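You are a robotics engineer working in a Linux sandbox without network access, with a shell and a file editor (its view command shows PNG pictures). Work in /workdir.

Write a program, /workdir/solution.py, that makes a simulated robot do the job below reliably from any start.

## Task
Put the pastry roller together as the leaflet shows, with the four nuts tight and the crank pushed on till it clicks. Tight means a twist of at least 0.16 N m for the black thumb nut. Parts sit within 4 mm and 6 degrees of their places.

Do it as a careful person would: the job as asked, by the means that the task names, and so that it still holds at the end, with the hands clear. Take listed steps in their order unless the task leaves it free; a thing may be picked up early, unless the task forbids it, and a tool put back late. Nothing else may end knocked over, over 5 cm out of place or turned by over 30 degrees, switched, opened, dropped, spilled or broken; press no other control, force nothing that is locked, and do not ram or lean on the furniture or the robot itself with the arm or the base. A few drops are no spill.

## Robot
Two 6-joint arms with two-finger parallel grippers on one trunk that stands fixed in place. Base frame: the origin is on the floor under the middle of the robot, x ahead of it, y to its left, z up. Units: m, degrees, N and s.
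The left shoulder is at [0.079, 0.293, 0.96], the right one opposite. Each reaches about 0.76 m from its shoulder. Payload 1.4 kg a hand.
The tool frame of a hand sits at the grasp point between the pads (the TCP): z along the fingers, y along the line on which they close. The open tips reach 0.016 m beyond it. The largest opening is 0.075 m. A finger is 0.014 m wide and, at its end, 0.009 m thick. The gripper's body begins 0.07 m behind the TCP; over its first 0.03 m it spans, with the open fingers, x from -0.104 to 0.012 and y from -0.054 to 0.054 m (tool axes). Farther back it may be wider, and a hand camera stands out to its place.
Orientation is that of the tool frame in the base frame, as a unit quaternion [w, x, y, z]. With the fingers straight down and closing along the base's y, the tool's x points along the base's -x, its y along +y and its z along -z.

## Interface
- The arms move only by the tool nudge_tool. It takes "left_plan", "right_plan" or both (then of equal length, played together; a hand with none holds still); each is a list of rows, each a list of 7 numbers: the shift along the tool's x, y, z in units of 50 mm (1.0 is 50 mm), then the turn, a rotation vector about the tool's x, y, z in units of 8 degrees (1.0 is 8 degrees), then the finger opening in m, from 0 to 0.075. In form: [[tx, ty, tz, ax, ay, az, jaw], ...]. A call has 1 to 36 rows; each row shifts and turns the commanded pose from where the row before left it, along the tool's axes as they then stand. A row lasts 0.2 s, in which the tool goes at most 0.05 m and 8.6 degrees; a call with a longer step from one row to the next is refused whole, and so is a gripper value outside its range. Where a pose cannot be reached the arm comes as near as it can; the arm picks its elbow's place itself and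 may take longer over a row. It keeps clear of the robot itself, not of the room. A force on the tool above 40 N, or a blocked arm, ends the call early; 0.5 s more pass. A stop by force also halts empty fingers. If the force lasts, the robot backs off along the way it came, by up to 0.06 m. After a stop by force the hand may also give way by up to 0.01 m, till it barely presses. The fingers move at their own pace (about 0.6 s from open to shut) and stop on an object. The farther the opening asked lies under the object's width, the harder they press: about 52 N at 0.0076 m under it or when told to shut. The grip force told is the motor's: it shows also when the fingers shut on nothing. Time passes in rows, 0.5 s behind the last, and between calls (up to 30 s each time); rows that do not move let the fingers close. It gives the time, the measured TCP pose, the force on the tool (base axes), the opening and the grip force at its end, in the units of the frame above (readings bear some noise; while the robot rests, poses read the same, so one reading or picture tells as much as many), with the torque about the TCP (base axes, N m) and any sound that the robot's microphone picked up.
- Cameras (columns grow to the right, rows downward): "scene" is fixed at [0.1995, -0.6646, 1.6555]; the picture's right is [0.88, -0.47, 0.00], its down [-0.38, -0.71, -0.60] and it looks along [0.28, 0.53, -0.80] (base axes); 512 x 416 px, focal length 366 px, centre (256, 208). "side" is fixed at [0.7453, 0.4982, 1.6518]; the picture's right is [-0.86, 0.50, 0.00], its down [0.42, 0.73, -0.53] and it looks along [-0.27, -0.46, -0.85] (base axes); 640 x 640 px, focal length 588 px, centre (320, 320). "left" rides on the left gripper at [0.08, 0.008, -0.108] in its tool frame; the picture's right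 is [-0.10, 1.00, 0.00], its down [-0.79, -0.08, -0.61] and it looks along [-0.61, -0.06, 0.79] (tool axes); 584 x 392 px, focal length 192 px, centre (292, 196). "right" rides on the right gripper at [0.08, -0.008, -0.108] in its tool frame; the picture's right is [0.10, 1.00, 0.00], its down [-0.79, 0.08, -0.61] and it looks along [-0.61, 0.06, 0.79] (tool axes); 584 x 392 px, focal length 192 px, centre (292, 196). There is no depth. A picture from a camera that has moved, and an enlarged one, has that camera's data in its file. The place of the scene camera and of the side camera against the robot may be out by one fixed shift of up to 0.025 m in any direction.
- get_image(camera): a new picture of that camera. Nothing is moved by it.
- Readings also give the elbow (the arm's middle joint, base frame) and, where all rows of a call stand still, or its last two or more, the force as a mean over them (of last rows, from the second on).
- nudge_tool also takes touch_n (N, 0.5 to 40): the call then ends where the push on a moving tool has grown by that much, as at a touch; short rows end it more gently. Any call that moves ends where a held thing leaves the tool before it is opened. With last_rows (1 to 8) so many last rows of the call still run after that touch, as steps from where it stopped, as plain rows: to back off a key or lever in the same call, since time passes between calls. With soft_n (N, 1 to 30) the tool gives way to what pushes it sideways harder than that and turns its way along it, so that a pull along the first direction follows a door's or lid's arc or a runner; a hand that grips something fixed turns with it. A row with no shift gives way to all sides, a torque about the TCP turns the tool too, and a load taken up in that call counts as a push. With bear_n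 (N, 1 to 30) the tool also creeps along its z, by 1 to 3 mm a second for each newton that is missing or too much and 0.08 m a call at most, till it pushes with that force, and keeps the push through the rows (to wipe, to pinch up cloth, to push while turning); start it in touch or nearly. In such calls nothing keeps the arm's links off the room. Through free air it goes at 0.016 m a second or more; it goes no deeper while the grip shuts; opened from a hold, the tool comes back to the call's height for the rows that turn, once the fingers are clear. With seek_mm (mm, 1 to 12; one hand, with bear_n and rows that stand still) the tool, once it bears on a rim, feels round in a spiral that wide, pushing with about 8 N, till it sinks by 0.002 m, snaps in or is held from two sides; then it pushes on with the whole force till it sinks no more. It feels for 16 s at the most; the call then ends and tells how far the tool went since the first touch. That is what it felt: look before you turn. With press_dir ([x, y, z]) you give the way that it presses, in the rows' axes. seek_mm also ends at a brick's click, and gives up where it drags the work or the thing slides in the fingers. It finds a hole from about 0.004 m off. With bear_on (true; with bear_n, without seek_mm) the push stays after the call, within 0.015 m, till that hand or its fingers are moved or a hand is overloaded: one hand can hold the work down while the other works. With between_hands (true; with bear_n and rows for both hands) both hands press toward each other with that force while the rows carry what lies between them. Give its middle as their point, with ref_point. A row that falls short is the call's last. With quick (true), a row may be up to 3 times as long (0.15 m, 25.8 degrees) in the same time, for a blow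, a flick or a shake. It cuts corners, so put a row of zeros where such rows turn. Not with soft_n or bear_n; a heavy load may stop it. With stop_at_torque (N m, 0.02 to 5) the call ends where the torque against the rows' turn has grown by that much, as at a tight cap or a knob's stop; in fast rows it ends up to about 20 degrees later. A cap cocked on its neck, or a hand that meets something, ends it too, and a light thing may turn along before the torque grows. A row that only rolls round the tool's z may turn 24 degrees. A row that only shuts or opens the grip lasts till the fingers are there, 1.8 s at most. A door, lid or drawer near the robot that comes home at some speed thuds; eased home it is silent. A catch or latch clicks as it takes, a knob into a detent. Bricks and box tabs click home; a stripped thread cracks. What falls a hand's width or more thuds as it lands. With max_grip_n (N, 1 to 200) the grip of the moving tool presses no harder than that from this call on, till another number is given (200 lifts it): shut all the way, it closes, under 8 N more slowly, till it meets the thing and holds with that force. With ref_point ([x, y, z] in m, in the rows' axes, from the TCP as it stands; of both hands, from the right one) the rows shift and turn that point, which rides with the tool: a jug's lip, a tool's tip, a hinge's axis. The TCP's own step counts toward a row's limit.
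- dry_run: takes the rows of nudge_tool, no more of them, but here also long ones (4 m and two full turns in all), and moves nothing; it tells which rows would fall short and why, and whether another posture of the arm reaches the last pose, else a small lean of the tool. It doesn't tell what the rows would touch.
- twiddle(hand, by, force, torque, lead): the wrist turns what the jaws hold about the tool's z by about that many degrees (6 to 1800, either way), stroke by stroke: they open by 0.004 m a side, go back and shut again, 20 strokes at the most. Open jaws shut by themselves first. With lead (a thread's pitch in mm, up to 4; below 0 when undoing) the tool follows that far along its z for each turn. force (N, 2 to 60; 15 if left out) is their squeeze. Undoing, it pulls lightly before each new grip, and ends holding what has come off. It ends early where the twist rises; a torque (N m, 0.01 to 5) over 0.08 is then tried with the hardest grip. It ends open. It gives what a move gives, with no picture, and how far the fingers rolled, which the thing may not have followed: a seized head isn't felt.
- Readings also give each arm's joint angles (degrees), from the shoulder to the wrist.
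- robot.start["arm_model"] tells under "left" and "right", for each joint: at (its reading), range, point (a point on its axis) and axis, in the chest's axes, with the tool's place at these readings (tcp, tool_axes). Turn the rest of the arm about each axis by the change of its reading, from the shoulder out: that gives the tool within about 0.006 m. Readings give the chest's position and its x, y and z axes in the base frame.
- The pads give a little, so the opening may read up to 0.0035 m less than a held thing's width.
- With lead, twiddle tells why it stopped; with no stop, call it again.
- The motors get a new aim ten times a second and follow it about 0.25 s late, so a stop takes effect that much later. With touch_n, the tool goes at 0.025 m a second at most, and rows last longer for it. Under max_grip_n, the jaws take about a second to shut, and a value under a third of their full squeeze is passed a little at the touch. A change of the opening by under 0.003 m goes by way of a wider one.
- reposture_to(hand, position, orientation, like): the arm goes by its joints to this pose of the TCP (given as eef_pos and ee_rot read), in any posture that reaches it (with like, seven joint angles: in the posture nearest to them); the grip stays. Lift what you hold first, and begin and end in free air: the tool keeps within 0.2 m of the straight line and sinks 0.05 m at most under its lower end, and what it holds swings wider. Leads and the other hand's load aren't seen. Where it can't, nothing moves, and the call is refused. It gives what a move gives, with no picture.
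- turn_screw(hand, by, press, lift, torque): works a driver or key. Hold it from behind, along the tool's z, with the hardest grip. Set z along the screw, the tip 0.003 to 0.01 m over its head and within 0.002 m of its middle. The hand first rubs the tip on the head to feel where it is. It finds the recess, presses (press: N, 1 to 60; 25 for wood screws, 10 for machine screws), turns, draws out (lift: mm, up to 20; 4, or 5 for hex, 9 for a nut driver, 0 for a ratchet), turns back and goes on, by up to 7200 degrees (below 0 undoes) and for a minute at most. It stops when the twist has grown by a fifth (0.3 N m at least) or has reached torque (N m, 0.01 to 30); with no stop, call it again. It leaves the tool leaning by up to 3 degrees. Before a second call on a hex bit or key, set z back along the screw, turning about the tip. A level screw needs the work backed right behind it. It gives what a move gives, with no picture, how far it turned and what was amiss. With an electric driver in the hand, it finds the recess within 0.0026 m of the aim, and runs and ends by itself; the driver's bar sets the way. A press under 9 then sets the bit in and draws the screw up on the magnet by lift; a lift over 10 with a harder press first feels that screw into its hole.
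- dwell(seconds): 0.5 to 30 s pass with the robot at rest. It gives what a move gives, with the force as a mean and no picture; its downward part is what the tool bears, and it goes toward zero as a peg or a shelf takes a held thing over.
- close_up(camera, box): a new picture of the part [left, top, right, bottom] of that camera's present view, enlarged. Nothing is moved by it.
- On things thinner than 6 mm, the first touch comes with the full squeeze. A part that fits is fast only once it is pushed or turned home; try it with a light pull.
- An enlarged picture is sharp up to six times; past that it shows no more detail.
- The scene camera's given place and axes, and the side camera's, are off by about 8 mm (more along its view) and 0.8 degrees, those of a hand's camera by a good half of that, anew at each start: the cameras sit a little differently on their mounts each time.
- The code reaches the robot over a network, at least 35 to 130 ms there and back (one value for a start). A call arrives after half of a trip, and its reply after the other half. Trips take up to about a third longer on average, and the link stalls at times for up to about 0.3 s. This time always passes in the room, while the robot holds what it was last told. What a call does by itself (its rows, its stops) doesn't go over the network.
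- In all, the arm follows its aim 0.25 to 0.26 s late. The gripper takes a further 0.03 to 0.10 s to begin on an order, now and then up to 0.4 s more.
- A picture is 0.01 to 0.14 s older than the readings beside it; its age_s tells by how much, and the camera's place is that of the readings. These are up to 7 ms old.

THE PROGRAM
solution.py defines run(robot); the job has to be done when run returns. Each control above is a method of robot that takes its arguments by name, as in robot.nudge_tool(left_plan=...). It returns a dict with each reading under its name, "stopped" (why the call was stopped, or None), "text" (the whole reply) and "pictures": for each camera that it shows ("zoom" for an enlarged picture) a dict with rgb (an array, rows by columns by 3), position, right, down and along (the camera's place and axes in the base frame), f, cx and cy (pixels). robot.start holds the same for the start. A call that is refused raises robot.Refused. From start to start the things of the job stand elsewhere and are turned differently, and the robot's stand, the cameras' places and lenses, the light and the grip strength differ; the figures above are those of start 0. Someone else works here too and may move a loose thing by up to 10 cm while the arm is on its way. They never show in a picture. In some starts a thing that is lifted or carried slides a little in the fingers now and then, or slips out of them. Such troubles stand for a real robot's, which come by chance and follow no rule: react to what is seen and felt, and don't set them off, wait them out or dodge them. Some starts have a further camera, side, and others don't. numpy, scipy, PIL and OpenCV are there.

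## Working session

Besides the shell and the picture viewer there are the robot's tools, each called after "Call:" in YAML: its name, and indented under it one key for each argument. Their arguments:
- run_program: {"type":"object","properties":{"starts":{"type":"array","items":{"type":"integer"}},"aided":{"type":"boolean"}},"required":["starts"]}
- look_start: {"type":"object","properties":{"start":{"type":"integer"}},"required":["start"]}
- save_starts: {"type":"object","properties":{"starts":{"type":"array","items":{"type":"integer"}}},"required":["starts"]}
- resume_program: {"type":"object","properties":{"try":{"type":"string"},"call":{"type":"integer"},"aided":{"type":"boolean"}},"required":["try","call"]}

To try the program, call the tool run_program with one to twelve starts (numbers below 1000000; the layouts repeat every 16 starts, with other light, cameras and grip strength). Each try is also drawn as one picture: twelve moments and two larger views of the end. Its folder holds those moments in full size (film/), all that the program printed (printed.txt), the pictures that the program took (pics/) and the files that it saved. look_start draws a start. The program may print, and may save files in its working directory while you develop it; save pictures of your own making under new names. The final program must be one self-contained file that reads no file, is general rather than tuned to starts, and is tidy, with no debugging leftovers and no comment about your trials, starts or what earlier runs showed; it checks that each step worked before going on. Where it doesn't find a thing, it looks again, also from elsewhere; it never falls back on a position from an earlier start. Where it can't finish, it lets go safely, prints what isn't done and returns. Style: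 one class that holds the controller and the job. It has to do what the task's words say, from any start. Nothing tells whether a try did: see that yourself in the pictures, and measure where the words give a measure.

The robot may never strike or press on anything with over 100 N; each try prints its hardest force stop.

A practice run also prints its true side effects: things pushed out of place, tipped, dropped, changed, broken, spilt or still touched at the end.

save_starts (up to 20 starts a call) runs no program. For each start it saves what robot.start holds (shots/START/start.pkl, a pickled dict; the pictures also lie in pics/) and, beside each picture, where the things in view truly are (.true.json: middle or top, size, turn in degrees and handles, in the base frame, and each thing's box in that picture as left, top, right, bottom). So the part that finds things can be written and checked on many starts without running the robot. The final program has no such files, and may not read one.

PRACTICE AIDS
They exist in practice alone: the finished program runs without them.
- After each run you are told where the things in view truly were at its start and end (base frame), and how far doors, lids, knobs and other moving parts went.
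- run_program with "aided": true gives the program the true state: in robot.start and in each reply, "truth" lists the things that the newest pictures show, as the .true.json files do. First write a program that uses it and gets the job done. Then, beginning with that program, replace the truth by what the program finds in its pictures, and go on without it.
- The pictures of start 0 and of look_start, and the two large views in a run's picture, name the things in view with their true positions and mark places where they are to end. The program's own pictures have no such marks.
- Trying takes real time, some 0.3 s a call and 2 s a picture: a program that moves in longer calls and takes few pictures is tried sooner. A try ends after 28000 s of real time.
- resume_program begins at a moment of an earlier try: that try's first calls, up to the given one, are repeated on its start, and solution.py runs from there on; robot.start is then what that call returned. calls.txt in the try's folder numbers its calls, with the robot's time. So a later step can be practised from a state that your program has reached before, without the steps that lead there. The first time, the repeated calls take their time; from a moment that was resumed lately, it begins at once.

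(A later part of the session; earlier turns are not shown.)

```bash
cd /workdir && cat src/f_act.py
```

```text
    # ---------------------------------------------------------------------- picking and placing

    def footing(self, thing):
        """How far a thing's lowest point is believed to be above the ground."""
        foot = act(thing.pose, thing.body.corners)[:, 2].min() - 2 * MM * ("roller" in thing.kind)
        return foot - self.ground(*thing.pose[:2, 3:])[0]

    def sight(self, thing, picture):
        """Measures a loose thing anew; tells whether the picture shows it there."""
        pose, middle, blocks = thing.pose, thing.body.skin.mean(0), self.blocks(thing)
        if thing.astray:
            found = locate(thing.body, pose, picture, spread(5, 5, pose, middle), blocks)
        else:
            pose = shift(z=-self.footing(thing)) @ pose
            found = locate(thing.body, pose, picture, spread(
                np.array([5, 5, 2]), np.array([1.5, 1.5, 3]), pose, middle), blocks)
        if found.merit > FOUND and found.share > 0.25:
            thing.pose = found.pose
        if found.share > 0.6:
            thing.missing = thing.pose is not found.pose
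        return thing.pose is found.pose

    def sight_around(self, thing, picture):
        """Measures the loose things next to a thing in the same picture."""
        for other in self.loose(*KIT, "long roller", "tray"):
            nearest = norm(act(other.pose, other.body.skin) - origin(thing.pose), axis=1).min()
            if other is thing or nearest > 0.08:
                continue
            if other.kind != "tray":
                self.sight(other, picture)
                continue
            other.pose[2, 3] = self.table() + np.clip(self.footing(thing), -3 * MM, 3 * MM)
            doubt = spread(np.array([4, 4, 0.01]), np.array([0.01, 0.01, 0.7]), other.pose)
            found = fit(other.body, other.pose, [picture], doubt, (4, 2.5, 1.5, 0.8), self.blocks(other))
            if found.score > 0.5:
                other.pose = found.pose

    def holding(self, arm):
        return arm.load is not None and arm.gap > arm.width - min(4 * MM, arm.width / 2)

    def inspect(self, arm, slide=1.0):
        """Measures how the load sits in the hand."""
        load = arm.load
        load.pose = self.pose(arm) @ arm.grip
        picture = self.photo_of(arm, act(load.pose, load.body.corners), 0.012)
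        for slide in (slide, 2.5) if self.holding(arm) else ():
            doubt = spread(np.array([4 * slide, 0.8, 4 * slide]), np.array([1.5, 6 * slide, 1.5]),
                           arm.grip, act(inv(arm.grip), [PAD * EZ])[0])
            found = locate(load.body, load.pose, picture, doubt, self.blocks(load))
            if found.merit > (FOUND if slide > 2 else SURE):
                arm.grip, load.pose = inv(picture.tool) @ found.pose, found.pose
                return
        raise Setback(f"the {load.kind} does not sit in the hand as it should")

    def go(self, arm, tool):
        if not self.travel(arm, self.joints(arm, tool)):
            raise Setback("the arm did not get to where it had to go")

    @staticmethod
    def is_far(thing):
        return min(norm((origin(thing.pose) - shoulder)[:2]) for shoulder in SHOULDER.values()) > 0.6

    def approach(self, things, places):
        """Hovers over one of the things; gives a grasp that suits what the camera sees there."""
        plan = self.plan_fetch(things, places)
        for _ in range(4):
            if plan.cost > STRAIN and self.is_far(things[0]):
                self.drag(things[0])
                plan = self.plan_fetch(things, places)
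            if np.isinf(plan.cost):
                break
            arm, thing, hover = plan.arm, plan.thing, plan.tool
            self.set_jaws(arm, plan.gap)
            self.go(arm, shift(*HOVER) @ hover)
            picture = self.photo_of(arm, act(thing.pose, thing.body.corners), 0.05)
            if not self.sight(thing, picture):
                raise Setback(f"the {thing.kind} is not where it was", thing)
            self.sight_around(thing, picture)
            plan = self.plan_pick(arm, thing, plan.places, self.relief(floor=-1), hover)
            if np.isinf(plan.cost):
                plan = self.plan_fetch([thing], places)
            elif np.all(np.array(apart(hover, plan.tool)) < (0.02, 17)):
                return plan
        raise Setback(f"no grasp for the {things[0].kind} is within reach")

    def pick(self, plan):
        arm, goal = plan.arm, plan.tool
        if abs(plan.gap - arm.jaw) > 3 * MM:
            self.set_jaws(arm, plan.gap)
        self.glide(arm, shift(*HOVER * 0.7) @ goal)
        self.glide(arm, goal, 0.012)
        if miss(self.pose(arm), goal) < 6 * MM:
            self.settle(arm, goal, 1.6 * MM, tries=1)
            self.set_jaws(arm, 0)
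        if not -4 * MM < arm.gap - plan.width < 1.2 * MM:
            self.set_jaws(arm, plan.gap)
            self.glide(arm, shift(*HOVER) @ goal)
            plan.thing.misses += 1
            raise Setback(f"the fingers did not close on the {plan.thing.kind}", plan.thing)
        arm.load, arm.grip, arm.width = plan.thing, plan.grip, plan.width
        self.glide(arm, shift(*HOVER) @ goal)
        self.inspect(arm)

    def release(self, arm, way_out):
        self.set_jaws(arm, min(0.075, arm.gap + 10 * MM))
        arm.load.pose, arm.load = self.pose(arm) @ arm.grip, None
        self.glide(arm, shift(*way_out) @ self.pose(arm))

    def set_down(self, arm, places):
        """Puts the load on a free spot, from where it is best taken to the places."""
        thing = arm.load
        thing.pose = self.pose(arm) @ arm.grip
        pose = self.plan_place(arm, self.stands(thing, places, self.relief(floor=-1)))
        if pose is None:
            raise Setback(f"there is no room to put the {thing.kind} down")
        self.go(arm, shift(*HOVER) @ pose @ inv(arm.grip))
        self.glide(arm, pose @ inv(arm.grip), 0.012, free=False)
        self.release(arm, HOVER)
        thing.pose, thing.astray = pose, False
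        if not self.sight(thing, self.photo_of(arm, act(pose, thing.body.corners), 0.03)):
            thing.missing = True

    def fetch(self, seat):
        """Takes a part for the seat, by way of a stand if need be; gives the arm that holds it."""
        things = self.loose(seat.kind)
        for _ in range(4):
            things = [thing for thing in things if not thing.missing] or things
            if things[0].missing:
                self.refind(things[0])
            plan = self.approach(things, self.places_of(seat))
            self.pick(plan)
            arm, things = plan.arm, [plan.thing]
            if self.plan_place(arm, self.places_of(seat)) is not None:
                return arm
            self.set_down(arm, self.places_of(seat))
        raise Setback(f"the {seat.kind} cannot be brought to its place")

    # -------------------------------------------------------------------------------- building

    def view_machine(self, arm):
        """Measures the load and the base; gives a picture, and the base's pose as the hand has to
        take it in this posture."""
        if arm.load is not None:
            self.inspect(arm, 0.5)
        picture = self.photo_of(arm, act(self.base.pose, self.base.body.corners), 0.005)
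        base = self.sight_base([picture])
        if base is None and in_view(picture, act(self.base.pose, self.base.body.skin)).mean() > 0.2:
            raise Setback("the base is not where it was", self.base)
        return self.register(picture), self.base.pose if base is None else base

    def align(self, arm, local, within, way):
        """Brings the load to a pose in the base's frame; gives the base's pose for this posture."""
        for _ in range(4):
            _, base = self.view_machine(arm)
            goal, way_now = base @ local @ inv(arm.grip), base[:3, :3] @ way
            if miss(self.pose(arm), goal, way_now) < 1.3 * within:
                break
            self.settle(arm, goal, within, way_now)
        return base

    def hover_over(self, arm, seat):
        """Takes the load to the start of its way in; gives its pose there and the one in which to
        let go, both in the base's frame."""
        local = inv(self.base.pose) @ self.plan_place(arm, self.places_of(seat))
        above = shift(*(seat.way_in - origin(local - seat.pose)).clip(0)) @ local
        self.go(arm, self.base.pose @ shift(z=0.008) @ above @ inv(arm.grip))
        return above, local

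    def fingertips(self, thing, point, moves=LIFT):
        """The arm and the pose with which shut fingers best touch a thing at a point."""
        yaw, pitch, roll = grid(np.arange(-180, 180, 15), np.arange(-45, 46, 7.5), np.arange(-48, 49, 8))
        tools = shift(*point) @ hanging(yaw, pitch, roll) @ shift(z=-17 * MM)
        relief, plans = self.relief(-1, thing), []
        for arm in self.arms:
            effort = np.abs(self.joints(arm, tools) - arm.q).max(1) / 20 + np.abs(roll) / 10
            plans.append((self.rate(arm, tools[None], 0, self.table(), effort, relief, moves), arm))
        best, arm = min(plans, key=lambda plan: plan[0].costs[0])
        if np.isinf(best.costs[0]):
            raise Setback(f"the {thing.kind} is out of reach")
        self.set_jaws(arm, 0)
        return arm, tools[best.columns[0]]

    def press(self, thing, local):
        """Pushes down on a part with shut fingers, as far as a point in the base's frame."""
        arm, tool = self.fingertips(thing, act(self.base.pose, [local])[0])
        above, below = shift(z=np.array([0.04, -0.012])) @ inv(self.base.pose) @ tool
        self.go(arm, self.base.pose @ above)
        _, base = self.view_machine(arm)
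        self.settle(arm, base @ above, 1.5 * MM, EZ)
        self.glide(arm, base @ below, 0.01, free=False, rest=1)
        self.glide(arm, base @ above, start=base @ below)
        self.set_jaws(arm, 0.05)

    def drag(self, thing):
        """Draws a part that lies too far for a grasp nearer, with shut fingers on top of it."""
        points = act(thing.pose, thing.body.skin)
        top = points[points[:, 2] > points[:, 2].max() - 1.5 * MM]
        spot = act(inv(thing.pose), [top[norm(top - top.mean(0), axis=1).argmin()]])
        arm, tool = self.fingertips(thing, act(thing.pose, spot)[0])
        self.go(arm, shift(*HOVER) @ tool)
        before = act(thing.pose, spot)[0]
        self.sight(thing, self.photo_of(arm, points, 0.05))
        tool = shift(*act(thing.pose, spot)[0] - before) @ tool
        pull = shift(*0.07 * unit((SHOULDER[arm.name] - origin(tool)) * [1, 1, 0]))
        self.glide(arm, shift(z=0.015) @ tool)
        self.settle(arm, shift(z=0.01) @ tool, 2 * MM, tries=2)
        tools = shift(z=np.array([0.01, -0.006, -0.006, 0.04])) @ [tool, tool, pull @ tool, pull @ tool]
        self.follow(arm, np.concatenate([self.straight(arm, *leg) for leg in zip(tools, tools[1:])]), 0.008)
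        self.set_jaws(arm, 0.05)
        thing.pose = pull @ thing.pose
        self.refind(thing)

    def onlooker(self, point):
        """An arm whose camera has a point of the machine in view."""
        arm = min(self.arms, key=lambda arm: norm(origin(self.pose(arm)) - point))
        if norm(origin(self.pose(arm)) - point) > 0.18:
            arm = self.nearer_arm(point)
            self.look_at(arm, point, 0.28)
        return arm

    def seating(self, thing, seat):
        """Finds a part on the base, at its seat or stuck above it; gives its offset from there."""
        picture, base = self.view_machine(self.onlooker(origin(self.base.pose @ seat.pose)))
        doubt = spread(1.5, np.array([6 if seat.kind == "crank" else 1.5, 1.5, 1.5]))
        fits = [locate(thing.body, pose, picture, doubt, self.blocks(thing))
                for pose in base @ seat.landings]
        best = max(fits, key=lambda found: found.merit + 0.12 * (found is fits[0]))
        if best.merit < FOUND:
            raise Setback(f"the {thing.kind} is not on the base", thing)
        thing.pose = self.base.pose @ inv(base) @ best.pose
        return untwist(inv(base @ seat.pose) @ best.pose)

    def enter(self, arm, seat):
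        """Takes the load a little way into its seat; if it meets the rim, again with a wobble.

        Gives the tool's pose there, and the one in which to let go.
        """
        above, local = self.hover_over(arm, seat)
        way, axes = unit(seat.way_in), turn(Y, 90 * (seat.kind == "crank"))
        if "roller" in seat.kind:
            above = shift(z=0.026) @ local
        start, end = origin(np.array([above, local]) - seat.pose) @ way
        distances = np.r_[np.linspace(start, seat.rim - 2 * MM, 6)[1:],
                          np.linspace(seat.rim - 2 * MM, seat.rim - 7 * MM, 60), seat.rim - 13 * MM]
        for wobble in np.array([0, 3, 3, 4, 5, 5]) * MM:
            base = self.align(arm, above, (1.7 if seat.kind in FRAMES else 1) * MM + wobble / 4, way)
            steps = shift(z=np.maximum(distances, end) - start)
            steps[5:-1] = steps[5:-1] @ spiral(wobble, 60, 5)
            poses = base @ axes @ steps @ inv(axes) @ above
            tools = poses @ inv(arm.grip)
            self.follow(arm, np.r_[[arm.q], self.joints(arm, tools)], 0.003 if wobble else 0.006,
                        free=False)
            if origin(self.pose(arm) @ arm.grip - poses[-1]) @ base[:3, :3] @ way < 5 * MM:
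                return tools[-1], base @ local @ inv(arm.grip)
            self.glide(arm, base @ above @ inv(arm.grip), start=tools[-1])
        raise Setback(f"the {seat.kind} does not go in")

    def insert(self, arm, seat):
        """Lowers the load to its seat and lets go."""
        entered, seated = self.enter(arm, seat)
        self.glide(arm, seated, 0.012, start=entered, free=False)
        top = self.base.pose @ shift(*seat.way_in) @ seat.pose
        self.release(arm, max(0.03, origin(top - seated @ arm.grip)[Z]) * EZ)

    def confirm(self, thing, seat):
        """Makes sure that a part sits at its place; a block that sticks is pressed home."""
        for _ in range(4):
            offset = self.seating(thing, seat)
            if seat.kind not in BLOCKS or offset[Z] < 3.5 * MM:
                break
            self.press(thing, origin(seat.pose) + thing.body.corners[:, Z].max() * EZ)
        if norm(offset[:3]) > 3.8 * MM or norm(offset[4:]) > 5:
            raise Setback(f"the {thing.kind} does not sit at its place", thing)
```

```bash
cd /workdir && cat src/g_nut.py src/h_crank.py src/i_job.py; cat dev/wrap.py; cat mk.sh dev/r6.py dev/off.py dev/ed.py
```

```text
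    # ------------------------------------------------------------------------------------ nuts

    def stroke(self, arm, nut, pose, grips):
        """The longest clockwise turn of a nut about a pose in the base's frame that the arm can
        make with one of the grips; gives the nut's poses along it, and the grip."""
        poses = pose @ turn(Z, np.arange(360, -360, -STROKE_STEP))
        q = self.joints(arm, self.base.pose @ poses @ inv(grips)[:, None])
        free = leeway(q) > 2
        free[free] = self.clearance(arm, self.relief(without=nut), q[free], NUT_GAP) > 0
        lengths = np.zeros(free.shape, int)
        for k in range(len(poses)):
            lengths[:, k] = np.minimum(STROKE // STROKE_STEP, lengths[:, k - 1] + 1) * free[:, k]
        worth = lengths * grips[:, 2, 2, None] ** 4
        row, end = np.unravel_index(worth.argmax(), worth.shape)
        return poses[end + 1 - lengths[row, end]:end + 1], grips[row]

    def start_nut(self, arm, seat):
        """Turns the nut on its stud with a slight wobble, till a light pull shows that the thread
        has caught."""
        nut, up = arm.load, shift(*seat.way_in)
        for wobble in np.array([2, 3, 3, 4, 4]) * MM:
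            poses, _ = self.stroke(arm, nut, shift(z=0.008) @ seat.pose, arm.grip[None])
            if len(poses) * STROKE_STEP < 45:
                break
            poses = shift(z=-0.008) @ poses
            self.go(arm, self.base.pose @ shift(z=0.008) @ up @ poses[0] @ inv(arm.grip))
            base = self.align(arm, up @ poses[0], 1 * MM, EZ)
            tools = base @ shift(z=2 * MM) @ spiral(wobble, len(poses)) @ poses @ inv(arm.grip)
            self.glide(arm, tools[0], 0.005, free=False)
            self.follow(arm, self.joints(arm, tools), len(poses) * 0.24 * MM, free=False)
            pulled = base @ up @ poses[-1] @ inv(arm.grip)
            self.glide(arm, pulled, 0.005, start=tools[-1], free=False, rest=1)
            if self.holding(arm) and origin(pulled - self.pose(arm))[2] > 3.5 * MM:
                self.glide(arm, shift(z=-0.009) @ pulled, 0.005, start=pulled, free=False)
                return self.release(arm, 0.03 * EZ)
        raise Setback("the nut does not catch the thread")

    def turn_nut(self, arm, tools):
        """Plays a stroke; gives how far it got, and whether the nut is tight."""
        path = self.joints(arm, tools)
        if self.follow(arm, path, free=False, stop_at_torque=0.25):
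            return len(path), False
        first = norm(path - arm.q, axis=1).argmin()
        for k in range(first, min(first + 15, len(path) - 1)):
            self.follow(arm, path[k:k + 2], free=False, rest=2)
            if self.reply[arm.name + "_torque"][Z] > TIGHT:
                return k + 2, True
        return min(first + 16, len(path)), False

    def tighten(self, nut, seat):
        """Runs a nut down its stud, stroke by stroke, till it takes a firm twist."""
        pitches = np.array([0, 10, -10, 20, -20, 30, -30])
        grips = inv(shift(z=12.5 * MM) @ hanging(0, pitches) @ shift(z=-PAD))
        plans = [(*self.stroke(arm, nut, nut.seat, grips), arm) for arm in self.arms]
        poses, grip, arm = max(plans, key=lambda plan: len(plan[0]) - 50 * norm(
            origin(self.pose(plan[2]) - nut.pose)))
        if len(poses) * STROKE_STEP < 30:
            raise Setback("the nut cannot be turned from here")
        tools = poses @ inv(grip)
        self.set_jaws(arm, NUT_GAP)
        self.go(arm, self.base.pose @ shift(z=0.04) @ tools[0])
        height = np.clip(self.seating(nut, seat)[Z], 0, 0.009)
        _, base = self.view_machine(arm)
        self.glide(arm, base @ shift(z=height) @ tools[0], 0.012)
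        tight, turned = False, 0
        while not tight and turned < 11 * 360:
            stroke = base @ shift(z=max(0, height - turned * THREAD / 360)) @ tools
            self.settle(arm, stroke[0], 2.5 * MM, tries=2)
            self.set_jaws(arm, 0)
            count, tight = self.turn_nut(arm, stroke) if arm.gap > 0.024 else (0, False)
            self.set_jaws(arm, NUT_GAP)
            if not count:
                break
            turned += count * STROKE_STEP
            if not tight:
                self.follow(arm, np.r_[[arm.q], self.joints(arm, stroke[count - 1::-1])], rest=1)
        self.glide(arm, shift(z=0.04) @ self.pose(arm))
        height = self.seating(nut, seat)[Z]
        if not tight or height > 4 * MM:
            raise Setback("the nut is not tight")

    # ----------------------------------------------------------------------------------- crank

    def push_crank(self, arm, start):
        """Pushes along the shaft, ever harder, till a click is heard; gives the last aim."""
        step = shift(*self.base.pose[:3, X] * -6 * MM)
        for _ in range(8):
            if self.clicked or not self.glide(arm, step @ start, 0.004, start, free=False, rest=1):
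                break
            start = step @ start
        return start

    def start_crank(self, arm, seat):
        """Slides the crank on the shaft and pushes it home; the roller is then drawn back to the
        middle of its play."""
        self.clicked = False
        entered, seated = self.enter(arm, seat)
        self.glide(arm, seated, 0.006, self.push_crank(arm, entered), free=False, rest=1)
        self.release(arm, HOVER)

    def click_crank(self, crank, seat):
        """Makes sure that the crank is on; if it has not clicked, the finger tips push its hub."""
        middle = origin(self.base.pose @ seat.pose @ shift(0.04))
        for _ in range(3):
            self.look_at(self.nearer_arm(middle), middle, 0.26)
            offset = self.seating(crank, seat)
            if self.clicked:
                return
            behind = origin(self.base.pose @ seat.pose @ shift(offset[X] + 0.036, 0, -0.006))
            moves = shift(*np.array([np.zeros(3), HOVER, -0.025 * self.base.pose[:3, X]]).T)
            arm, tool = self.fingertips(crank, behind, moves)
            self.go(arm, shift(*HOVER) @ tool)
            self.settle(arm, tool, 2 * MM)
            self.glide(arm, tool, start=self.push_crank(arm, tool))
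            self.glide(arm, shift(*HOVER) @ tool)
        raise Setback("the crank does not click")

    # --------------------------------------------------------------------------------- the job

    def back_off(self, arm):
        """Lifts the hand straight up till it is clear of everything."""
        for _ in range(5):
            if self.clearance(arm, self.relief(), arm.q, arm.gap, self.load_skin(arm)) > 1:
                break
            self.glide(arm, shift(z=0.03) @ self.pose(arm))

    def recover(self, setback, seat):
        """Gets back to empty hands and a true picture of the workplace."""
        if setback.thing is not None:
            setback.thing.missing, setback.thing.seat = True, None
        for arm in self.arms:
            if arm.load is not None and not self.holding(arm):
                arm.load.pose, arm.load.missing = self.pose(arm) @ arm.grip, True
                arm.load = None
            self.back_off(arm)
        if self.base.missing:
            self.find_base(self.nearer_arm(origin(self.base.pose)))
        for arm in self.arms:
            if arm.load is not None:
                self.set_down(arm, self.places_of(seat))
        place = self.base.pose @ seat.pose
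        for thing in self.loose(seat.kind):
            if thing.missing:
                self.refind(thing, self.base.pose @ seat.landings)
                offset = np.abs(origin(inv(place) @ thing.pose))
                if seat.kind in BLOCKS and offset[:2].max() < 5 * MM or offset.max() < 3 * MM:
                    thing.seat = seat.pose

    def install(self, seat):
        """Puts a part on the machine, unless it is there already, and makes it fast."""
        begin, finish = {"nut": (self.start_nut, self.tighten),
                         "crank": (self.start_crank, self.click_crank)}.get(
                             seat.kind, (self.insert, self.confirm))
        thing = next((t for t in self.things if t.seat is seat.pose), None)
        if thing is None:
            arm = self.fetch(seat)
            thing = arm.load
            begin(arm, seat)
            thing.seat = seat.pose
        finish(thing, seat)
        thing.home, thing.pose = True, self.base.pose @ thing.seat

    def persist(self, seat):
        """Installs a part, and begins anew after each setback."""
        setback = None
        for _ in range(6):
            try:
                if setback:
                    self.recover(setback, seat)
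                return self.install(seat)
            except Setback as error:
                setback = error
        raise setback

    def retire(self):
        """Puts down what the hands hold, and takes them away from the machine."""
        for arm in self.arms:
            self.back_off(arm)
            if self.holding(arm):
                try:
                    self.set_down(arm, self.places_of(
                        next(seat for seat in LEAFLET if seat.kind == arm.load.kind)))
                except Setback:
                    self.glide(arm, shift(z=-0.25) @ self.pose(arm), free=False, touch_n=8)
                    self.release(arm, HOVER)
        for arm in self.arms:
            self.drive(arm, self.rest_joints(arm), self.relief())

    def work(self):
        """Does the whole job, or says what is left of it."""
        steps = list(LEAFLET)
        try:
            self.calibrate()
            self.survey()
            while steps:
                self.persist(steps[0])
                del steps[0]
        except (Setback, self.robot.Refused) as error:
            print(f"Stopped because {error}. Not fitted:", ", ".join(step.kind for step in steps))
        self.retire()


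# ===== development wrapper =====
import pickle, time, traceback
np.set_printoptions(linewidth=200, suppress=True, precision=2)
_LOG = open('log.txt', 'w', buffering=1)
def S6(x): return np.round(np.r_[x[:3]*1e3, x[3:]], 1)
def P6(T): return np.round(np.r_[T[:3,3]*1e3, np.degrees(np.arctan2(T[1,0],T[0,0])), np.degrees(np.arccos(np.clip(T[2,2],-1,1)))], 1)
class Spy:
    def __init__(s, r): s._r=r; s.start=r.start; s.Refused=r.Refused; s.n=0; s.truth=r.start.get('truth'); s.t=r.start.get('t',0); s.last=None
    def __getattr__(s, name):
        f=getattr(s._r,name)
        def call(**k):
            s.n+=1; r=f(**k); s.last=r; s.t=r.get('t',s.t)
            if r.get('truth') is not None and r.get('pictures'): s.truth=r['truth']
            if r.get('stopped'): log('   STOPPED', name, r['stopped'])
            for key in r:
                if 'out of reach' in key or 'sound' in key or 'heard' in key: log('   NOTE', key, r[key])
            return r
        return call
SPY=[None]
def log(*a): print('[%d %.0f]'%(SPY[0].n, SPY[0].t), *a, file=_LOG)
_fit=fit; LASTFIT=[]
def fit(body, pose, pictures, covariance, widths, blocks=None, mean=None):
    f=_fit(body,pose,pictures,covariance,widths,blocks,mean); LASTFIT.append((body,f,pictures,blocks,pose)); del LASTFIT[:-18]; return f
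_locate=locate; LASTLOC=[None]; LASTLOCS=[]
def locate(body,pose,picture,*a,**k):
    f=_locate(body,pose,picture,*a,**k); f.picture=picture; LASTLOC[0]=f; LASTLOCS.append(f); del LASTLOCS[:-12]; return f
def overlay(picture, items, name):
    im=np.ascontiguousarray(picture.rgb[:,:,::-1])
    for body,pose,blocks,col in items:
        pts=act(pose,outline(body,pose,picture)[0]); pts=pts[in_view(picture,pts,blocks)]
        for u in project(picture,pts): cv2.circle(im,(int(u[0]*16),int(u[1]*16)),8,col,-1,cv2.LINE_AA,4)
    cv2.imwrite(name,im,[cv2.IMWRITE_JPEG_QUALITY,88])
class Dev(Assembler):
    def __init__(s, robot):
        SPY[0]=Spy(robot); s.shots=[]; s.small=[]; super().__init__(SPY[0])
    def photo(s, arm, box=None):
        p=super().photo(arm,box); p.n=SPY[0].n; p.truth=SPY[0].truth; open('shots.txt','a').write('%d\n'%p.n)
        s.shots.append(dict(n=p.n,arm=arm.name,q=p.q,gap=p.gap,f=p.f,centre=p.centre,pose=p.pose,tool=p.tool,white=p.white,truth=p.truth,box=box)); return p
    def calibrate_mount(s, arm):
        m=arm.mount.copy(); ok=super().calibrate_mount(arm); log('mount',arm.name,ok,S6(untwist(m@inv(arm.mount))),'score %.2f'%max(f[1].score for f in LASTFIT[-18:]),arm.white); return ok
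    def sight_base(s, pictures, *a, **k):
        b=s.base_pose(s.state); r=super().sight_base(pictures,*a,**k); body,f,_,blocks,_=LASTFIT[-1]
        log('base',pictures[0].arm.name,'pic',pictures[0].n,'score %.2f share %.2f'%(f.score,f.share),'innov',S6(untwist(inv(b)@f.pose)),'->',s.state[-4:]*[1e3,1e3,1e3,1],'' if r is not None else 'FAILED')
        if r is None or f.score<.5: overlay(pictures[0],[(body,f.pose,blocks,(255,0,255))],'o%04d_base.jpg'%pictures[0].n)
        return r
    def sight(s, thing, picture, *a, **k):
        b=thing.pose; r=super().sight(thing,picture,*a,**k); f=LASTLOC[0]
        log('sight',thing.kind,'pic',picture.n,'merit %.2f score %.2f share %.2f'%(f.merit,f.score,f.share),'moved',S6(untwist(inv(b)@f.pose)),'' if r else 'FAILED')
        picture.items=getattr(picture,'items',[])+[(thing.body,f.pose,s.blocks(thing),(255,0,255) if r else (0,0,255))]
        overlay(picture,picture.items,'o%04d_sight.jpg'%picture.n); return r
    def sight_around(s, thing, picture):
        super().sight_around(thing,picture); overlay(picture,picture.items+[(t.body,t.pose,None,(255,255,0)) for t in s.loose('tray')],'o%04d_sight.jpg'%picture.n)
    def inspect(s, arm, *a, **k):
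        g=arm.grip; r=False
        try: super().inspect(arm,*a,**k); r=True
        finally:
            f=LASTLOC[0]; picture=f.picture
            log('inspect' if s.holding(arm) else 'EMPTY',arm.load.kind,'pic',picture.n,'merit %.2f score %.2f share %.2f gap %.1f'%(f.merit,f.score,f.share,arm.gap*1e3),'moved',S6(untwist(inv(picture.tool)@f.pose@inv(g))),'' if r else 'FAILED')
            overlay(picture,[(arm.load.body,f.pose,None,(255,0,255))],'o%04d_hand.jpg'%picture.n)
    def pick(s, plan):
        log('PICK',plan.thing.kind,plan.arm.name,'cost %.1f skew %d gap %.0f'%(plan.cost,plan.skew,plan.gap*1e3),'tool',P6(plan.tool),'grip',S6(untwist(inv(plan.grip)))[:3]); super().pick(plan)
    def seating(s, thing, seat, *a):
        del LASTLOCS[:]
        try: r=super().seating(thing,seat,*a); log('SEATED',thing.kind,S6(r),'merits',np.array([f.merit for f in LASTLOCS])); return r
        finally:
            if LASTLOCS: f=max(LASTLOCS,key=lambda f:f.merit); p=f.picture; overlay(p,[(thing.body,f.pose,s.blocks(thing),(255,0,255))],'o%04d_seat.jpg'%p.n)
    def recover(s, e, seat):
        log('SETBACK',e); print('[%d]'%SPY[0].n,e); s.dump('back%d.pkl'%SPY[0].n); super().recover(e,seat)
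    def drag(s, thing):
        log('DRAG',thing.kind); super().drag(thing)
    def set_jaws(s, arm, opening, **k):
        r=super().set_jaws(arm,opening,**k)
        if opening==0: log('  shut %.1f'%(arm.gap*1e3))
        return r
    def refind(s, thing, *a):
        p=thing.pose; super().refind(thing,*a); log('REFIND',thing.kind,P6(p),'->',P6(thing.pose),'missing' if thing.missing else '')
    def search(s, kind, count, pictures, *a, **k):
        r=super().search(kind,count,pictures,*a,**k); log('search',kind,len(pictures),*['%s %.2f'%(P6(t.pose),t.merit) for t in r]); return r
    def turn_nut(s, arm, tools):
        r=super().turn_nut(arm,tools); log('  stroke',len(tools),r,'T',s.reply[arm.name+'_torque'],'F',s.reply[arm.name+'_contact_force'],'gap %.1f'%(arm.gap*1e3)); return r
    def install(s, seat):
        k=[x is seat for x in LEAFLET].index(True); log('STEP',k,seat.kind); super().install(seat); s.dump('s%d.pkl'%(k+1)); log('DUMP',k+1)
    def push_crank(s, arm, start):
        r=super().push_crank(arm,start); log('PUSH',s.clicked,'%.0f mm'%(apart(start,r)[0]*1e3),'F',s.base.pose[:3,:3].T@s.reply[arm.name+'_contact_force']); return r
    def release(s, arm, way):
        log('  release',arm.load.kind,P6(inv(s.base.pose)@s.pose(arm)@arm.grip)); super().release(arm,way)
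    def enter(s, arm, seat):
        s.entering=True
        try: return super().enter(arm,seat)
        finally: s.entering=False
    def view_machine(s, arm):
        r=super().view_machine(arm); s.seen=r[1]; return r
    def follow(s, arm, path, *a, **k):
        r=super().follow(arm,path,*a,**k)
        if getattr(s,'entering',0) and k.get('free') is False:
            log('  ENTER',r,'aim',P6(inv(s.seen)@s.pose(arm,path[-1])@arm.grip),'at',P6(inv(s.seen)@s.pose(arm)@arm.grip),'F',s.seen[:3,:3].T@s.reply[arm.name+'_contact_force'])
        return r
    def glide(s, arm, goal, *a, **k):
        r=super().glide(arm,goal,*a,**k)
        if not r or miss(s.pose(arm),goal)>5*MM: log('    glide',r,'off',S6(np.r_[origin(s.pose(arm)-goal),untwist(inv(goal)@s.pose(arm))[3:]]),'F',s.reply[arm.name+'_contact_force'])
        return r
    def survey(s):
        super().survey()
        for t in s.things: log('thing',t.kind,P6(t.pose),'%.2f'%getattr(t,'merit',0),'%.2f'%getattr(t,'stub',0))
        s.dump('s0.pkl'); log('DUMP',0)
    def press(s, *a):
        log('PRESS'); super().press(*a)
    def settle(s, arm, goal, *a, **k):
        n=SPY[0].n; e=S6(untwist(inv(goal)@s.pose(arm))); super().settle(arm,goal,*a,**k); log('  settle',SPY[0].n-n,e,'->',S6(untwist(inv(goal)@s.pose(arm))))
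    def drive(s, arm, goal, relief):
        ok=super().drive(arm,goal,relief)
        if not ok: log('drive failed',arm.name,arm.q,goal)
        return ok
    def dump(s, name='state.pkl', **more):
        pickle.dump(dict(state=s.state,doubt=s.doubt,arms=[dict(vars(a),load=None if a.load is None else [t is a.load for t in s.things].index(True)) for a in s.arms],things=[{k:v for k,v in vars(t).items() if k!='body'} for t in s.things],shots=s.shots,far=s.far,level=s.level,**more),open(name,'wb'))
    def restore(s, name):
        d=pickle.load(open(name,'rb')); s.state,s.doubt=d['state'],d['doubt']; s.far=d.get('far',.62); s.level=d.get('level')
        s.things=[Record(**{'home':t['seat'] is not None,'misses':0,'astray':False,'missing':False,**t},body=SHAPES[t['kind']]) for t in d['things']]; s.base=s.things[0]
        for t in s.things:
            if t.seat is not None: t.seat=min([x for x in LEAFLET if x.kind==t.kind],key=lambda x:norm(origin(x.pose-t.seat))).pose
        s.arms=[Record(**a) for a in d['arms']]
        for a in s.arms:
            if not hasattr(a,'f'): a.f=[x['f'] for x in d['shots'] if x['arm']==a.name][0]; a.size=(584,392)
        for a in s.arms: a.load=None if a.load is None else s.things[a.load]
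        return d
#!/bin/bash
cd /workdir; cat src/*.py > dev/core.py; cat dev/core.py dev/wrap.py "$@" > solution.py; python3 -m py_compile solution.py
def run(robot):
    a=Dev(robot)
    try:
        a.work()
    except Exception: print(traceback.format_exc()[-500:]); a.dump()
    import resource; log('END cpu %.0f mem %.0f'%(time.process_time(),resource.getrusage(0).ru_maxrss/1e3))
import sys,pickle,glob,time; sys.path[:0]=['dev','.']
from core import *
import core
from mont import mont
np.set_printoptions(linewidth=200,suppress=True,precision=2)
def S6(x): return np.round(np.r_[x[:3]*1e3, x[3:]], 1)
def P6(T): return np.round(np.r_[T[:3,3]*1e3, np.degrees(np.arctan2(T[1,0],T[0,0])), np.degrees(np.arccos(np.clip(T[2,2],-1,1)))], 1)
class Fake:
    def __init__(s): s.start=pickle.load(open('shots/0/start.pkl','rb'))
def load(run,name='state.pkl'):
    d=pickle.load(open(f'runs/{run}/{name}','rb')); s=Assembler(Fake()); s.state,s.doubt=d['state'],d['doubt']
    s.things=[Record(**{'home':t['seat'] is not None,'misses':0,'astray':False,'missing':False,**t},body=SHAPES[t['kind']]) for t in d['things']]
    for t in s.things:
        if t.seat is not None: t.seat=min([x for x in LEAFLET if x.kind==t.kind],key=lambda x:norm(origin(x.pose-t.seat))).pose
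    if s.things: s.base=s.things[0]
    s.arms=[Record(**a) for a in d['arms']]
    for a in s.arms: a.load=None if a.load is None else s.things[a.load]
    for a in s.arms:
        if not hasattr(a,'f'): a.f=[x['f'] for x in d['shots'] if x['arm']==a.name][0]; a.size=(584,392)
    s.far=d.get('far',.62); s.level=d.get('level')
    s.d=d; s.run=run; return s
def surveyed(run):
    s=load(run); s.things=[Record(**t,body=SHAPES[t['kind']]) for t in pickle.load(open(f'runs/{run}/things.pkl','rb'))]; s.base=s.things[0]; s.surveyed=True
    for t in sorted([t for t in s.things if t.kind=='short roller'],key=lambda t:t.pose[0,3])[:1]: t.kind='long roller'; t.body=SHAPES[t.kind]
    s.map_level_ground([pic(s,n) for n in s.d['survey']]); return s
def pic(s,n,asis=False):
    sh=[x for x in s.d['shots'] if x['n']==n][0]; fs=sorted([f for f in glob.glob(f'runs/{s.run}/pics/*.png') if '/000_' not in f],key=lambda f:int(f.split('/')[-1].split('_')[0])); fs=fs[-len(open(f'runs/{s.run}/shots.txt').readlines()):] if glob.glob(f'runs/{s.run}/shots.txt') else fs; rgb=cv2.imread(fs[[x['n'] for x in s.d['shots']].index(n)])[:,:,::-1].copy()
    arm=[a for a in s.arms if a.name==sh['arm']][0]
    p=Record(arm=arm,q=sh['q'],gap=sh['gap'],rgb=rgb,f=sh['f'],white=arm.white,centre=sh['centre'],colours=None,smooth=cv2.GaussianBlur(rgb.astype(np.float32),(0,0),.7),truth=sh['truth'],n=n)
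    s.register(p)
    if asis: p.blocks=p.blocks@p.tool@inv(sh['tool']); p.pose,p.tool=sh['pose'],sh['tool']
    return p
def overlay(picture,items,scale=1,im=None):
    if im is None: im=cv2.resize(picture.rgb[:,:,::-1],None,fx=scale,fy=scale,interpolation=cv2.INTER_CUBIC)
    for body,pose,col,*bl in items:
        pts=act(pose,outline(body,pose,picture)[0]); pts=pts[in_view(picture,pts,*bl)]
        for u in (project(picture,pts)+.5)*scale-.5: cv2.circle(im,(int(u[0]*16),int(u[1]*16)),8,col,-1,cv2.LINE_AA,4)
    return im
def sub(f,a,b,n=1):
    f='/workdir/'+f; s=open(f).read(); assert s.count(a)>=1,(f,a); assert n==0 or s.count(a)==1,('many',f,a); open(f,'w').write(s.replace(a,b))
def span(f,a,b,new):
    f='/workdir/'+f; s=open(f).read(); i=s.index(a); j=s.index(b,i+1) if b else len(s); open(f,'w').write(s[:i]+new+s[j:])
```

```bash
cd /workdir && cat src/b_shape.py
```

```text
# -------------------------------------------------------------------------------------- shapes
# A shape has edges (point, tangent, the normals of two faces, radius of a rod's outline),
# convex solids, and spots of paint (point, normal, colour).

GREEN, GOLD, WHITE, RED, BLACK, STEEL, RIDGED, TIN = range(8)


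def piece(edges=(), solids=(), paint=()):
    return Record(edges=list(edges), solids=list(solids), paint=list(paint))


def join(*pieces):
    return piece(*(sum((getattr(p, key) for p in pieces), []) for key in vars(piece())))


def lines(points, face=EZ, other=None, radius=0.0, step=2.5):
    points, edges = np.array(points, float), []
        count = max(1, round(norm(b - a) / step))
        edges += [np.r_[a + (b - a) * (k + 0.5) / count, unit(b - a), face,
                        face if other is None else other, radius] for k in range(count)]
    return piece(edges)


def rectangle(x0, x1, y0, y1, z, step=2.5):
    return lines([(x0, y0, z), (x1, y0, z), (x1, y1, z), (x0, y1, z), (x0, y0, z)], step=step)


def spokes(axis, count):
    angle = np.arange(count)[:, None] * 2 * np.pi / count
    return np.roll(np.abs(axis), 1) * np.cos(angle) + np.roll(np.abs(axis), 2) * np.sin(angle)


def ring(centre, face, radius, rim=False):
    return piece([np.r_[centre + radius * d, np.cross(face, d), face, d if rim else face, 0]
                  for d in spokes(face, max(12, round(2.2 * radius)))])


def spots(points, normal, colour):
    return piece(paint=[np.r_[p, normal, colour] for p in points])


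def box(low, high, colour=None, step=2.5):
    """A box; its edges are left out if the step is None."""
    ends = np.array([low, high], float)
    pieces = [piece(solids=[np.stack(grid(*ends.T), 1)])]
    for axis in range(3):
        u, v = (axis + 1) % 3, (axis + 2) % 3
        for i, j in zip(*grid((0, 1), (0, 1))) if step else ():
            edge = ends.copy()
            edge[:, u], edge[:, v] = ends[i, u], ends[j, v]
            pieces.append(lines(edge, AXES[u] * (2 * i - 1), AXES[v] * (2 * j - 1), step=step))
        for i in (0, 1) if colour is not None else ():
            where = [[i] if k == axis else (0.15, 0.38, 0.62, 0.85) if extent > 50 else (0.2, 0.8)
                     for k, extent in enumerate(ends[1] - ends[0])]
            pieces.append(spots(ends[0] + np.stack(grid(*where), 1) * (ends[1] - ends[0]),
                                AXES[axis] * (2 * i - 1), colour))
    return join(*pieces)


def rod(a, b, radius, colour=None, ends=(True, True), step=2.5):
    a, b = np.array(a, float), np.array(b, float)
    axis = unit(b - a)
    around = spokes(axis, 10)
    pieces = [piece(solids=[np.r_[a + radius * around, b + radius * around]])]
    pieces += [lines([a, b], np.zeros(3), radius=r, step=step) for r in (radius, -radius) if step]
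    for end, face, drawn in zip((a, b), (-axis, axis), ends):
        if drawn:
            pieces.append(ring(end, face, radius, rim=True))
        if drawn and colour is not None:
            pieces.append(spots(end + 0.7 * radius * around, face, colour))
    if colour is not None:
        pieces += [spots([a + (b - a) * k + radius * d for k in (0.3, 0.7)], d, colour)
                   for d in around]
    return join(*pieces)


def shape(*pieces, rounded=False, **facts):
    whole = join(*pieces)
    edges, paint = np.reshape(whole.edges, (-1, 13)), np.reshape(whole.paint, (-1, 7))
    edges[:, [0, 1, 2, 12]] *= MM
    paint[:, :3] *= MM
    solids = [np.array(corners, float) * MM for corners in whole.solids]
    planes = [np.resize(np.unique(ConvexHull(corners).equations.round(6), axis=0), (12, 4))
              for corners in solids]
    return Record(edges=edges, paint=paint, solids=solids, planes=np.reshape(planes, (-1, 12, 4)),
                  corners=np.concatenate(solids or [edges[:, :3]]),
                  skin=skin(solids, 7 * MM) if solids else None, rounded=rounded, **facts)


def combined(bodies):
    """The edges and solids of several bodies, each in its pose, as one body."""
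    edges = [np.c_[act(pose, body.edges[:, :3]),
                   (body.edges[:, 3:12].reshape(-1, 3) @ pose[:3, :3].T).reshape(-1, 9),
                   body.edges[:, 12]] for body, pose in bodies]
    return Record(edges=np.concatenate(edges), rounded=False,
                  planes=np.concatenate([body.planes @ inv(pose) for body, pose in bodies]))


def skin(solids, step):
    """Points all over the surface of some solids."""
    points = []
    for corners in solids:
        for a, b, c in corners[ConvexHull(corners).simplices]:
            count = int(np.ceil(max(norm(a - b), norm(b - c), norm(c - a)) / step))
            u, v = grid(*[np.linspace(0, 1, count + 1)] * 2)
            points.append((a + np.outer(u, b - a) + np.outer(v, c - a))[u + v < 1.001])
    points = np.concatenate(points)
    first = np.unique(np.round(points / step), axis=0, return_index=True)[1]
    return np.concatenate([points[first], *solids])


STUDS = [(x, y) for x in (70, -70) for y in (28, -28)]
PLATE_TOP, STUD_TOP = 15, 145
FRAMES = {"pan": (45.2, 110.8), "feed table": (-109.2, -46.3)}


def base_shape():
    pieces = [box((-94.6, -114.8, 2), (94.6, 114.8, PLATE_TOP), step=5),
              spots(zip(*grid((-85, -30, 30, 65), (-102, -20, 20, 102), [PLATE_TOP])), EZ, GREEN)]
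    for x, y in STUDS:
        pieces += [rod((x, y, PLATE_TOP), (x, y, STUD_TOP - 1), 3.95, ends=(False, False), step=7),
                   ring(np.array([x, y, STUD_TOP]), EZ, 3)]
    for y0, y1 in FRAMES.values():
        pieces += [rectangle(-58.6, 58.6, y0, y1, 19.8, step=7),
                   rectangle(-56.1, 56.1, y0 + 2.5, y1 - 2.5, 19.8, step=7)]
    arrow = [(-3.5, -105.3), (3.5, -105.3), (3.5, -78.1), (9.4, -78.1), (0, -54.2), (-9.4, -78.1),
             (-3.5, -78.1), (-3.5, -105.3)]
    pieces += [lines([(78.2 + x, y, 16) for x, y in arrow]),
               spots([(78.2, y, 16) for y in range(-98, -62, 5)], EZ, GOLD)]
    return shape(*pieces, anchor=(0, 0, PLATE_TOP, GREEN), period=360, grain=8)


def block_shape(height, colour, grooves):
    pieces = [box((-11, -40, 0), (11, 40, height), colour)]
    for z, face in ((0, -EZ), (height, EZ)):
        pieces += [ring(np.array([0, y, z]), face, 5) for y in (28, -28)]
        if z in grooves:
            pieces[0].edges = [e for e in pieces[0].edges if abs(e[1]) > 6.6 or e[2] != z]
            pieces += [lines([(-11, y, z), (11, y, z)], face) for y in (6.6, -6.6)]
            pieces += [lines([(11 * side, 6.6 * np.cos(a), z - 6.6 * np.sin(a) * face[2])
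                              for a in np.linspace(0, np.pi, 7)], EX * side, face)
                       for side in (1, -1)]
    return shape(*pieces, anchor=(0, 14, height / 2, colour), period=180, grain=4)


def roller_shape(end):
    return shape(rod((-56, 0, 0), (56, 0, 0), 19.4, STEEL),
                 rod((56, 0, 0), (end, 0, 0), 6, ends=(False, True), step=1.2),
                 rod((-84, 0, 0), (-56, 0, 0), 6, ends=(False, False)),
                 rod((-95, 0, 0), (-84, 0, 0), 20.8, WHITE),
                 anchor=(-89.5, 0, 0, RIDGED), period=360, grain=5)


def nut_shape():
    return shape(rod((0, 0, 6), (0, 0, 18), 13.2, BLACK, step=2),
                 rod((0, 0, 0), (0, 0, 6), 8.5, ends=(True, False)),
                 ring(18 * EZ, EZ, 4.3), ring(0 * EZ, -EZ, 4.3),
                 anchor=(0, 0, 11, BLACK), period=0, grain=3)


def crank_shape():
    return shape(rod((0, 0, 0), (20, 0, 0), 12.8, STEEL), ring(0 * EX, -EX, 6.3),
                 box((14, 11, -8), (20, 58, 8)),
                 rod((30, 50, 0), (58, 50, 0), 11, BLACK, ends=(False, False), step=1.5),
                 rod((20, 50, 0), (65, 50, 0), 8, ends=(False, True), step=None),
                 anchor=(44, 50, 0, BLACK), period=360, grain=4)


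def pan_shape():
    walls = [((-54, -27, 0), (54, -24, 25.5)), ((-54, 24, 0), (54, 27, 25.5)),
             ((-54, -27, 0), (-51, 27, 25.5)), ((51, -27, 0), (54, 27, 25.5))]
    outside = box((-53.8, -26.8, 0.5), (53.8, 26.8, 25), GOLD)
    rim = np.array([(-51, -24, 25), (51, -24, 25), (51, 24, 25), (-51, 24, 25), (-51, -24, 25)])
    return shape(piece(outside.edges, paint=outside.paint),
                 *[lines([a, b], EZ, np.cross(EZ, unit(b - a))) for a, b in zip(rim, rim[1:])],
                 *[box(low, high, step=None) for low, high in walls],
                 rounded=True, anchor=(0, 0, 13, GOLD), period=180, grain=5)


def feed_table_shape():
    return shape(box((-54, -27, 0), (-51, 27, 94), step=4), box((51, -27, 0), (54, 27, 94), step=4),
                 box((-51, -27, 76), (51, 27, 79), STEEL, step=4),
                 anchor=(0, 0, 79, STEEL), period=180, grain=6)


TRAY, TRAY_RIM, TRAY_FLOOR = np.array([168.5, 134.5, 0]), 13.5, 4


def tray_shape():
    quarter, angle = grid(np.arange(4), (0.01, 30, 60, 89.99))
    outs = turn(Z, 90 * quarter + angle)[:, :3, 0]
    middles, pieces = np.sign(outs) * (TRAY - 18), []
    for k in range(len(outs)):
        middle, out = middles[[k - 1, k]], outs[[k - 1, k]]
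        rim, inner, foot = middle + 18 * out + TRAY_RIM * EZ, middle + 15 * out, middle + 14 * out
        face = unit(out.sum(0))
        pieces += [lines(rim, EZ, face, step=8), lines(inner + TRAY_RIM * EZ, EZ, -face, step=8),
                   lines(foot, face, -EZ, step=8), spots(middle + TRAY_FLOOR * EZ, EZ, TIN),
                   piece(solids=[np.r_[rim, foot, inner + TRAY_RIM * EZ, foot - 3 * out]])]
    return shape(*pieces, rounded=True)


SHAPES = {"base": base_shape(), "tray": tray_shape(),
          "cradle": shape(*[box((x - 7, -15, -21), (x + 7, 15, 4), step=None) for x in (68, -68)]),
          "riser": block_shape(40, GREEN, ()),
          "lower bearing": block_shape(20, GOLD, (20,)),
          "middle bearing": block_shape(40, WHITE, (0, 40)),
          "cap": block_shape(20, RED, (0,)),
          "long roller": roller_shape(100), "short roller": roller_shape(82),
          "nut": nut_shape(), "pan": pan_shape(), "feed table": feed_table_shape(),
          "crank": crank_shape()}
BLOCKS = ("riser", "lower bearing", "middle bearing", "cap")


def rests(kind):
    """The ways in which a part can lie on the table, each with the turns that set it upright."""
    if "roller" in kind:
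        return [(shift(z=25 * MM), 0)]
    if kind == "crank":
        return [(shift(z=13 * MM) @ turn(X, angle), 0) for angle in (-2, 182)]
    ways = [(np.eye(4), 0), (turn(X, 90), 1), (turn(X, 180), 2), (turn(Y, 90), 2)]
    if kind in ("riser", "middle bearing"):
        del ways[2]
    if kind == "nut":
        del ways[3]
    return [(shift(z=-act(way, SHAPES[kind].corners)[:, 2].min()) @ way, turns) for way, turns in ways]


# The outline of a finger as the hand's camera sees it; y counts from the pad.
FINGER_OUTLINE = [(7, 21.6, -44.4), (7, 17.7, -35), (7, 13.3, -24.5), (7, 8.3, -12.5),
                  (7, 7.2, -8.9), (7, 5.6, 0.2), (7, 4.2, 8.3), (7, 2.6, 16.8), (7, 0.1, 16),
                  (-3.9, 0.3, 17.6), (-7.5, 0.2, 13.1), (-11.5, 0.2, 8.6), (-17.1, 0.2, 2.7),
                  (-23.8, 0.6, -5.2), (-30.7, 1.2, -12.2), (-38.7, 1.7, -21.4), (-43.9, 2.1, -26.9)]
# Its sections: z, the x of its back, its thickness.
FINGER_SECTIONS = [(16, -7, 9), (-14, -37, 9.5), (-60, -104, 27)]
FINGER = shape(*[piece(solids=[[(x, y, z) for z, back, thick in FINGER_SECTIONS[k:k + 2]
                                for x in (7, back) for y in (0, thick)]]) for k in (0, 1)])
PALM = shape(box((-104, -54, -100), (12, 54, -60), step=None),
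             rod((-44, 0, -260), (-44, 0, -100), 42, ends=(False, False), step=None),
             box((64, -26, -140), (104, 26, -94), step=None),
             box((0, -15, -150), (64, 15, -112), step=None))
PALM_SKIN = np.r_[skin(PALM.solids, 18 * MM),
                  np.stack(grid(np.linspace(-104, 12, 18), np.linspace(-54, 54, 17), [-59]), 1) * MM]


def finger_poses(gap):
    return [np.diag([1, side, 1, 1]) @ shift(y=gap / 2) for side in (1, -1)]


def hand_skin(gap):
    shut = np.r_[PALM_SKIN, FINGER.skin, FINGER.skin * [1, -1, 1]]
    sides = np.repeat([0, 0.5, -0.5], [len(PALM_SKIN), len(FINGER.skin), len(FINGER.skin)])
    return shut + np.multiply.outer(gap, np.outer(sides, EY))


def fingers_shape(gap):
    return shape(*[lines((np.array(FINGER_OUTLINE) + [0, gap / MM / 2, 0]) * [1, side, 1],
                         np.array([0.6, 0, -0.8]), step=1.5) for side in (1, -1)])


# ------------------------------------------------------------------------------ holds and seats

PAD = 9 * MM                                 # from the TCP to the middle of the finger tips


def block_grips(height):
    return [(X, 22, grid([0], (0, 14, -14, 28, -28), height - np.array([12, 8, 4.5, 1, -1.5]))),
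            (Z, height, grid([0], (15, -15, 31, -31), [height / 2]))]


# How a part can be held: its axis along which the fingers close, its width there, and where.
GRIPS = {"riser": block_grips(40), "middle bearing": block_grips(40),
         "lower bearing": block_grips(20), "cap": block_grips(20),
         "long roller": [(Y, 38.8, grid((-3, 12, -18), [0], [0]))],
         "short roller": [(Y, 38.8, grid((-3, 12, -18), [0], [0]))],
         "nut": [(Y, 27.6, grid([0], [0], (8, 11.5, 14)))],
         "pan": [(Y, 54, grid((0, 20, -20, 38, -38), [0], (12, 17, 22))),
                 (Y, 3, grid((0, 20, -20, 36, -36), (25.5, -25.5), (16, 22)))],
         "feed table": [(Y, 54, grid((0, 20, -20), [0], [77])),
                        (X, 3, grid((52.5, -52.5), (0, 14, -14), (91, 94)))],
         "crank": [(Y, 22, grid([44], [50], (2, -1))), (X, 20, grid([10], [0], (2, 5))),
                   (Y, 25.6, grid([3.5], [0], [2]))]}


def holds(kind, lying):
    """The tool's poses in a part's frame that hold it from above if it lies in one of the given
    poses, with their widths and costs."""
    poses, widths, costs = [], [], []
    for axis, width, points in GRIPS[kind]:
        points = np.stack(points, 1) * MM
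        index, flip, pitch = grid(np.arange(len(points)), (0, 180), np.arange(0, 360, 7.5))
        frame = (turn(Z, 90), np.eye(4), turn(X, 90))[axis]
        poses.append(shift(*points[index].T) @ frame @ turn(Z, flip) @ turn(Y, pitch) @ shift(z=-PAD))
        widths.append(np.full(len(index), width * MM))
        shallow = ramp(points[index, 2] - SHAPES[kind].corners[:, 2].max(), -4.5 * MM, 1.5 * MM)
        costs.append(norm((points[index] - SHAPES[kind].skin.mean(0))[:, :2], axis=1) / 0.015
                     + 6 * shallow)
    poses, widths, costs = map(np.concatenate, (poses, widths, costs))
    tools = lying[:, None] @ poses
    usable = ((tools[..., 2, 2] < -0.55) & (np.abs(tools[..., 2, 1]) < 0.3)).any(0)
    if "roller" in kind:
        usable &= poses[:, 2, 2] < 0
    return Record(poses=poses[usable], widths=widths[usable], costs=costs[usable])


def spins(kind):
    """The turns of a round part in its own frame that leave it as it is."""
    if "roller" in kind:
        return turn(X, np.arange(0, 360, 7.5))
    return turn(Z, np.arange(0, 360, 15) if kind == "nut" else [0])


def seat(kind, x, y, z):
    """A part's place on the base (mm).

    It has all the part's poses there, its way in, the distance at which the part meets a rim if
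    it is off, how far it may sink by itself, and the poses in which it may be found after that.
    """
    poses, way_in, rim, drop = spins(kind), (STUD_TOP + 8 - z) * EZ, STUD_TOP - z, 0
    if kind in BLOCKS:
        poses, drop = turn(Z, [0, 180]), min(32, 134 - z)
    elif kind in FRAMES:
        poses, way_in, rim, drop = turn(Z, [0, 180]), 20 * EZ, 7, 45
    elif "roller" in kind:
        way_in, rim = way_in + 10 * EZ, 19
    landings = shift(z=np.arange(0, (8 if kind == "nut" else drop) + 3, 6) * MM)
    if kind == "crank":
        poses, way_in, rim = turn(X, np.arange(0, 360, 7.5)), 30 * EX, 16
        landings = poses[::2]
    pose = shift(x * MM, y * MM, z * MM)
    return Record(kind=kind, pose=pose, poses=pose @ poses, way_in=way_in * MM, rim=rim * MM,
                  drop=drop * MM, landings=pose @ landings)


LEAFLET = [*[seat(kind, x, 0, z) for kind, z in (("riser", 15), ("lower bearing", 55)) for x in (70, -70)],
           seat("long roller", 0, 0, 75), *[seat("middle bearing", x, 0, 75) for x in (70, -70)],
           seat("short roller", 0, 0, 115), *[seat("cap", x, 0, 115) for x in (70, -70)],
           *[seat("nut", x, y, 135) for x, y in STUDS],
           seat("pan", 0, 78, 15), seat("feed table", 0, -77.7, 15), seat("crank", 84, 0, 75)]
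```

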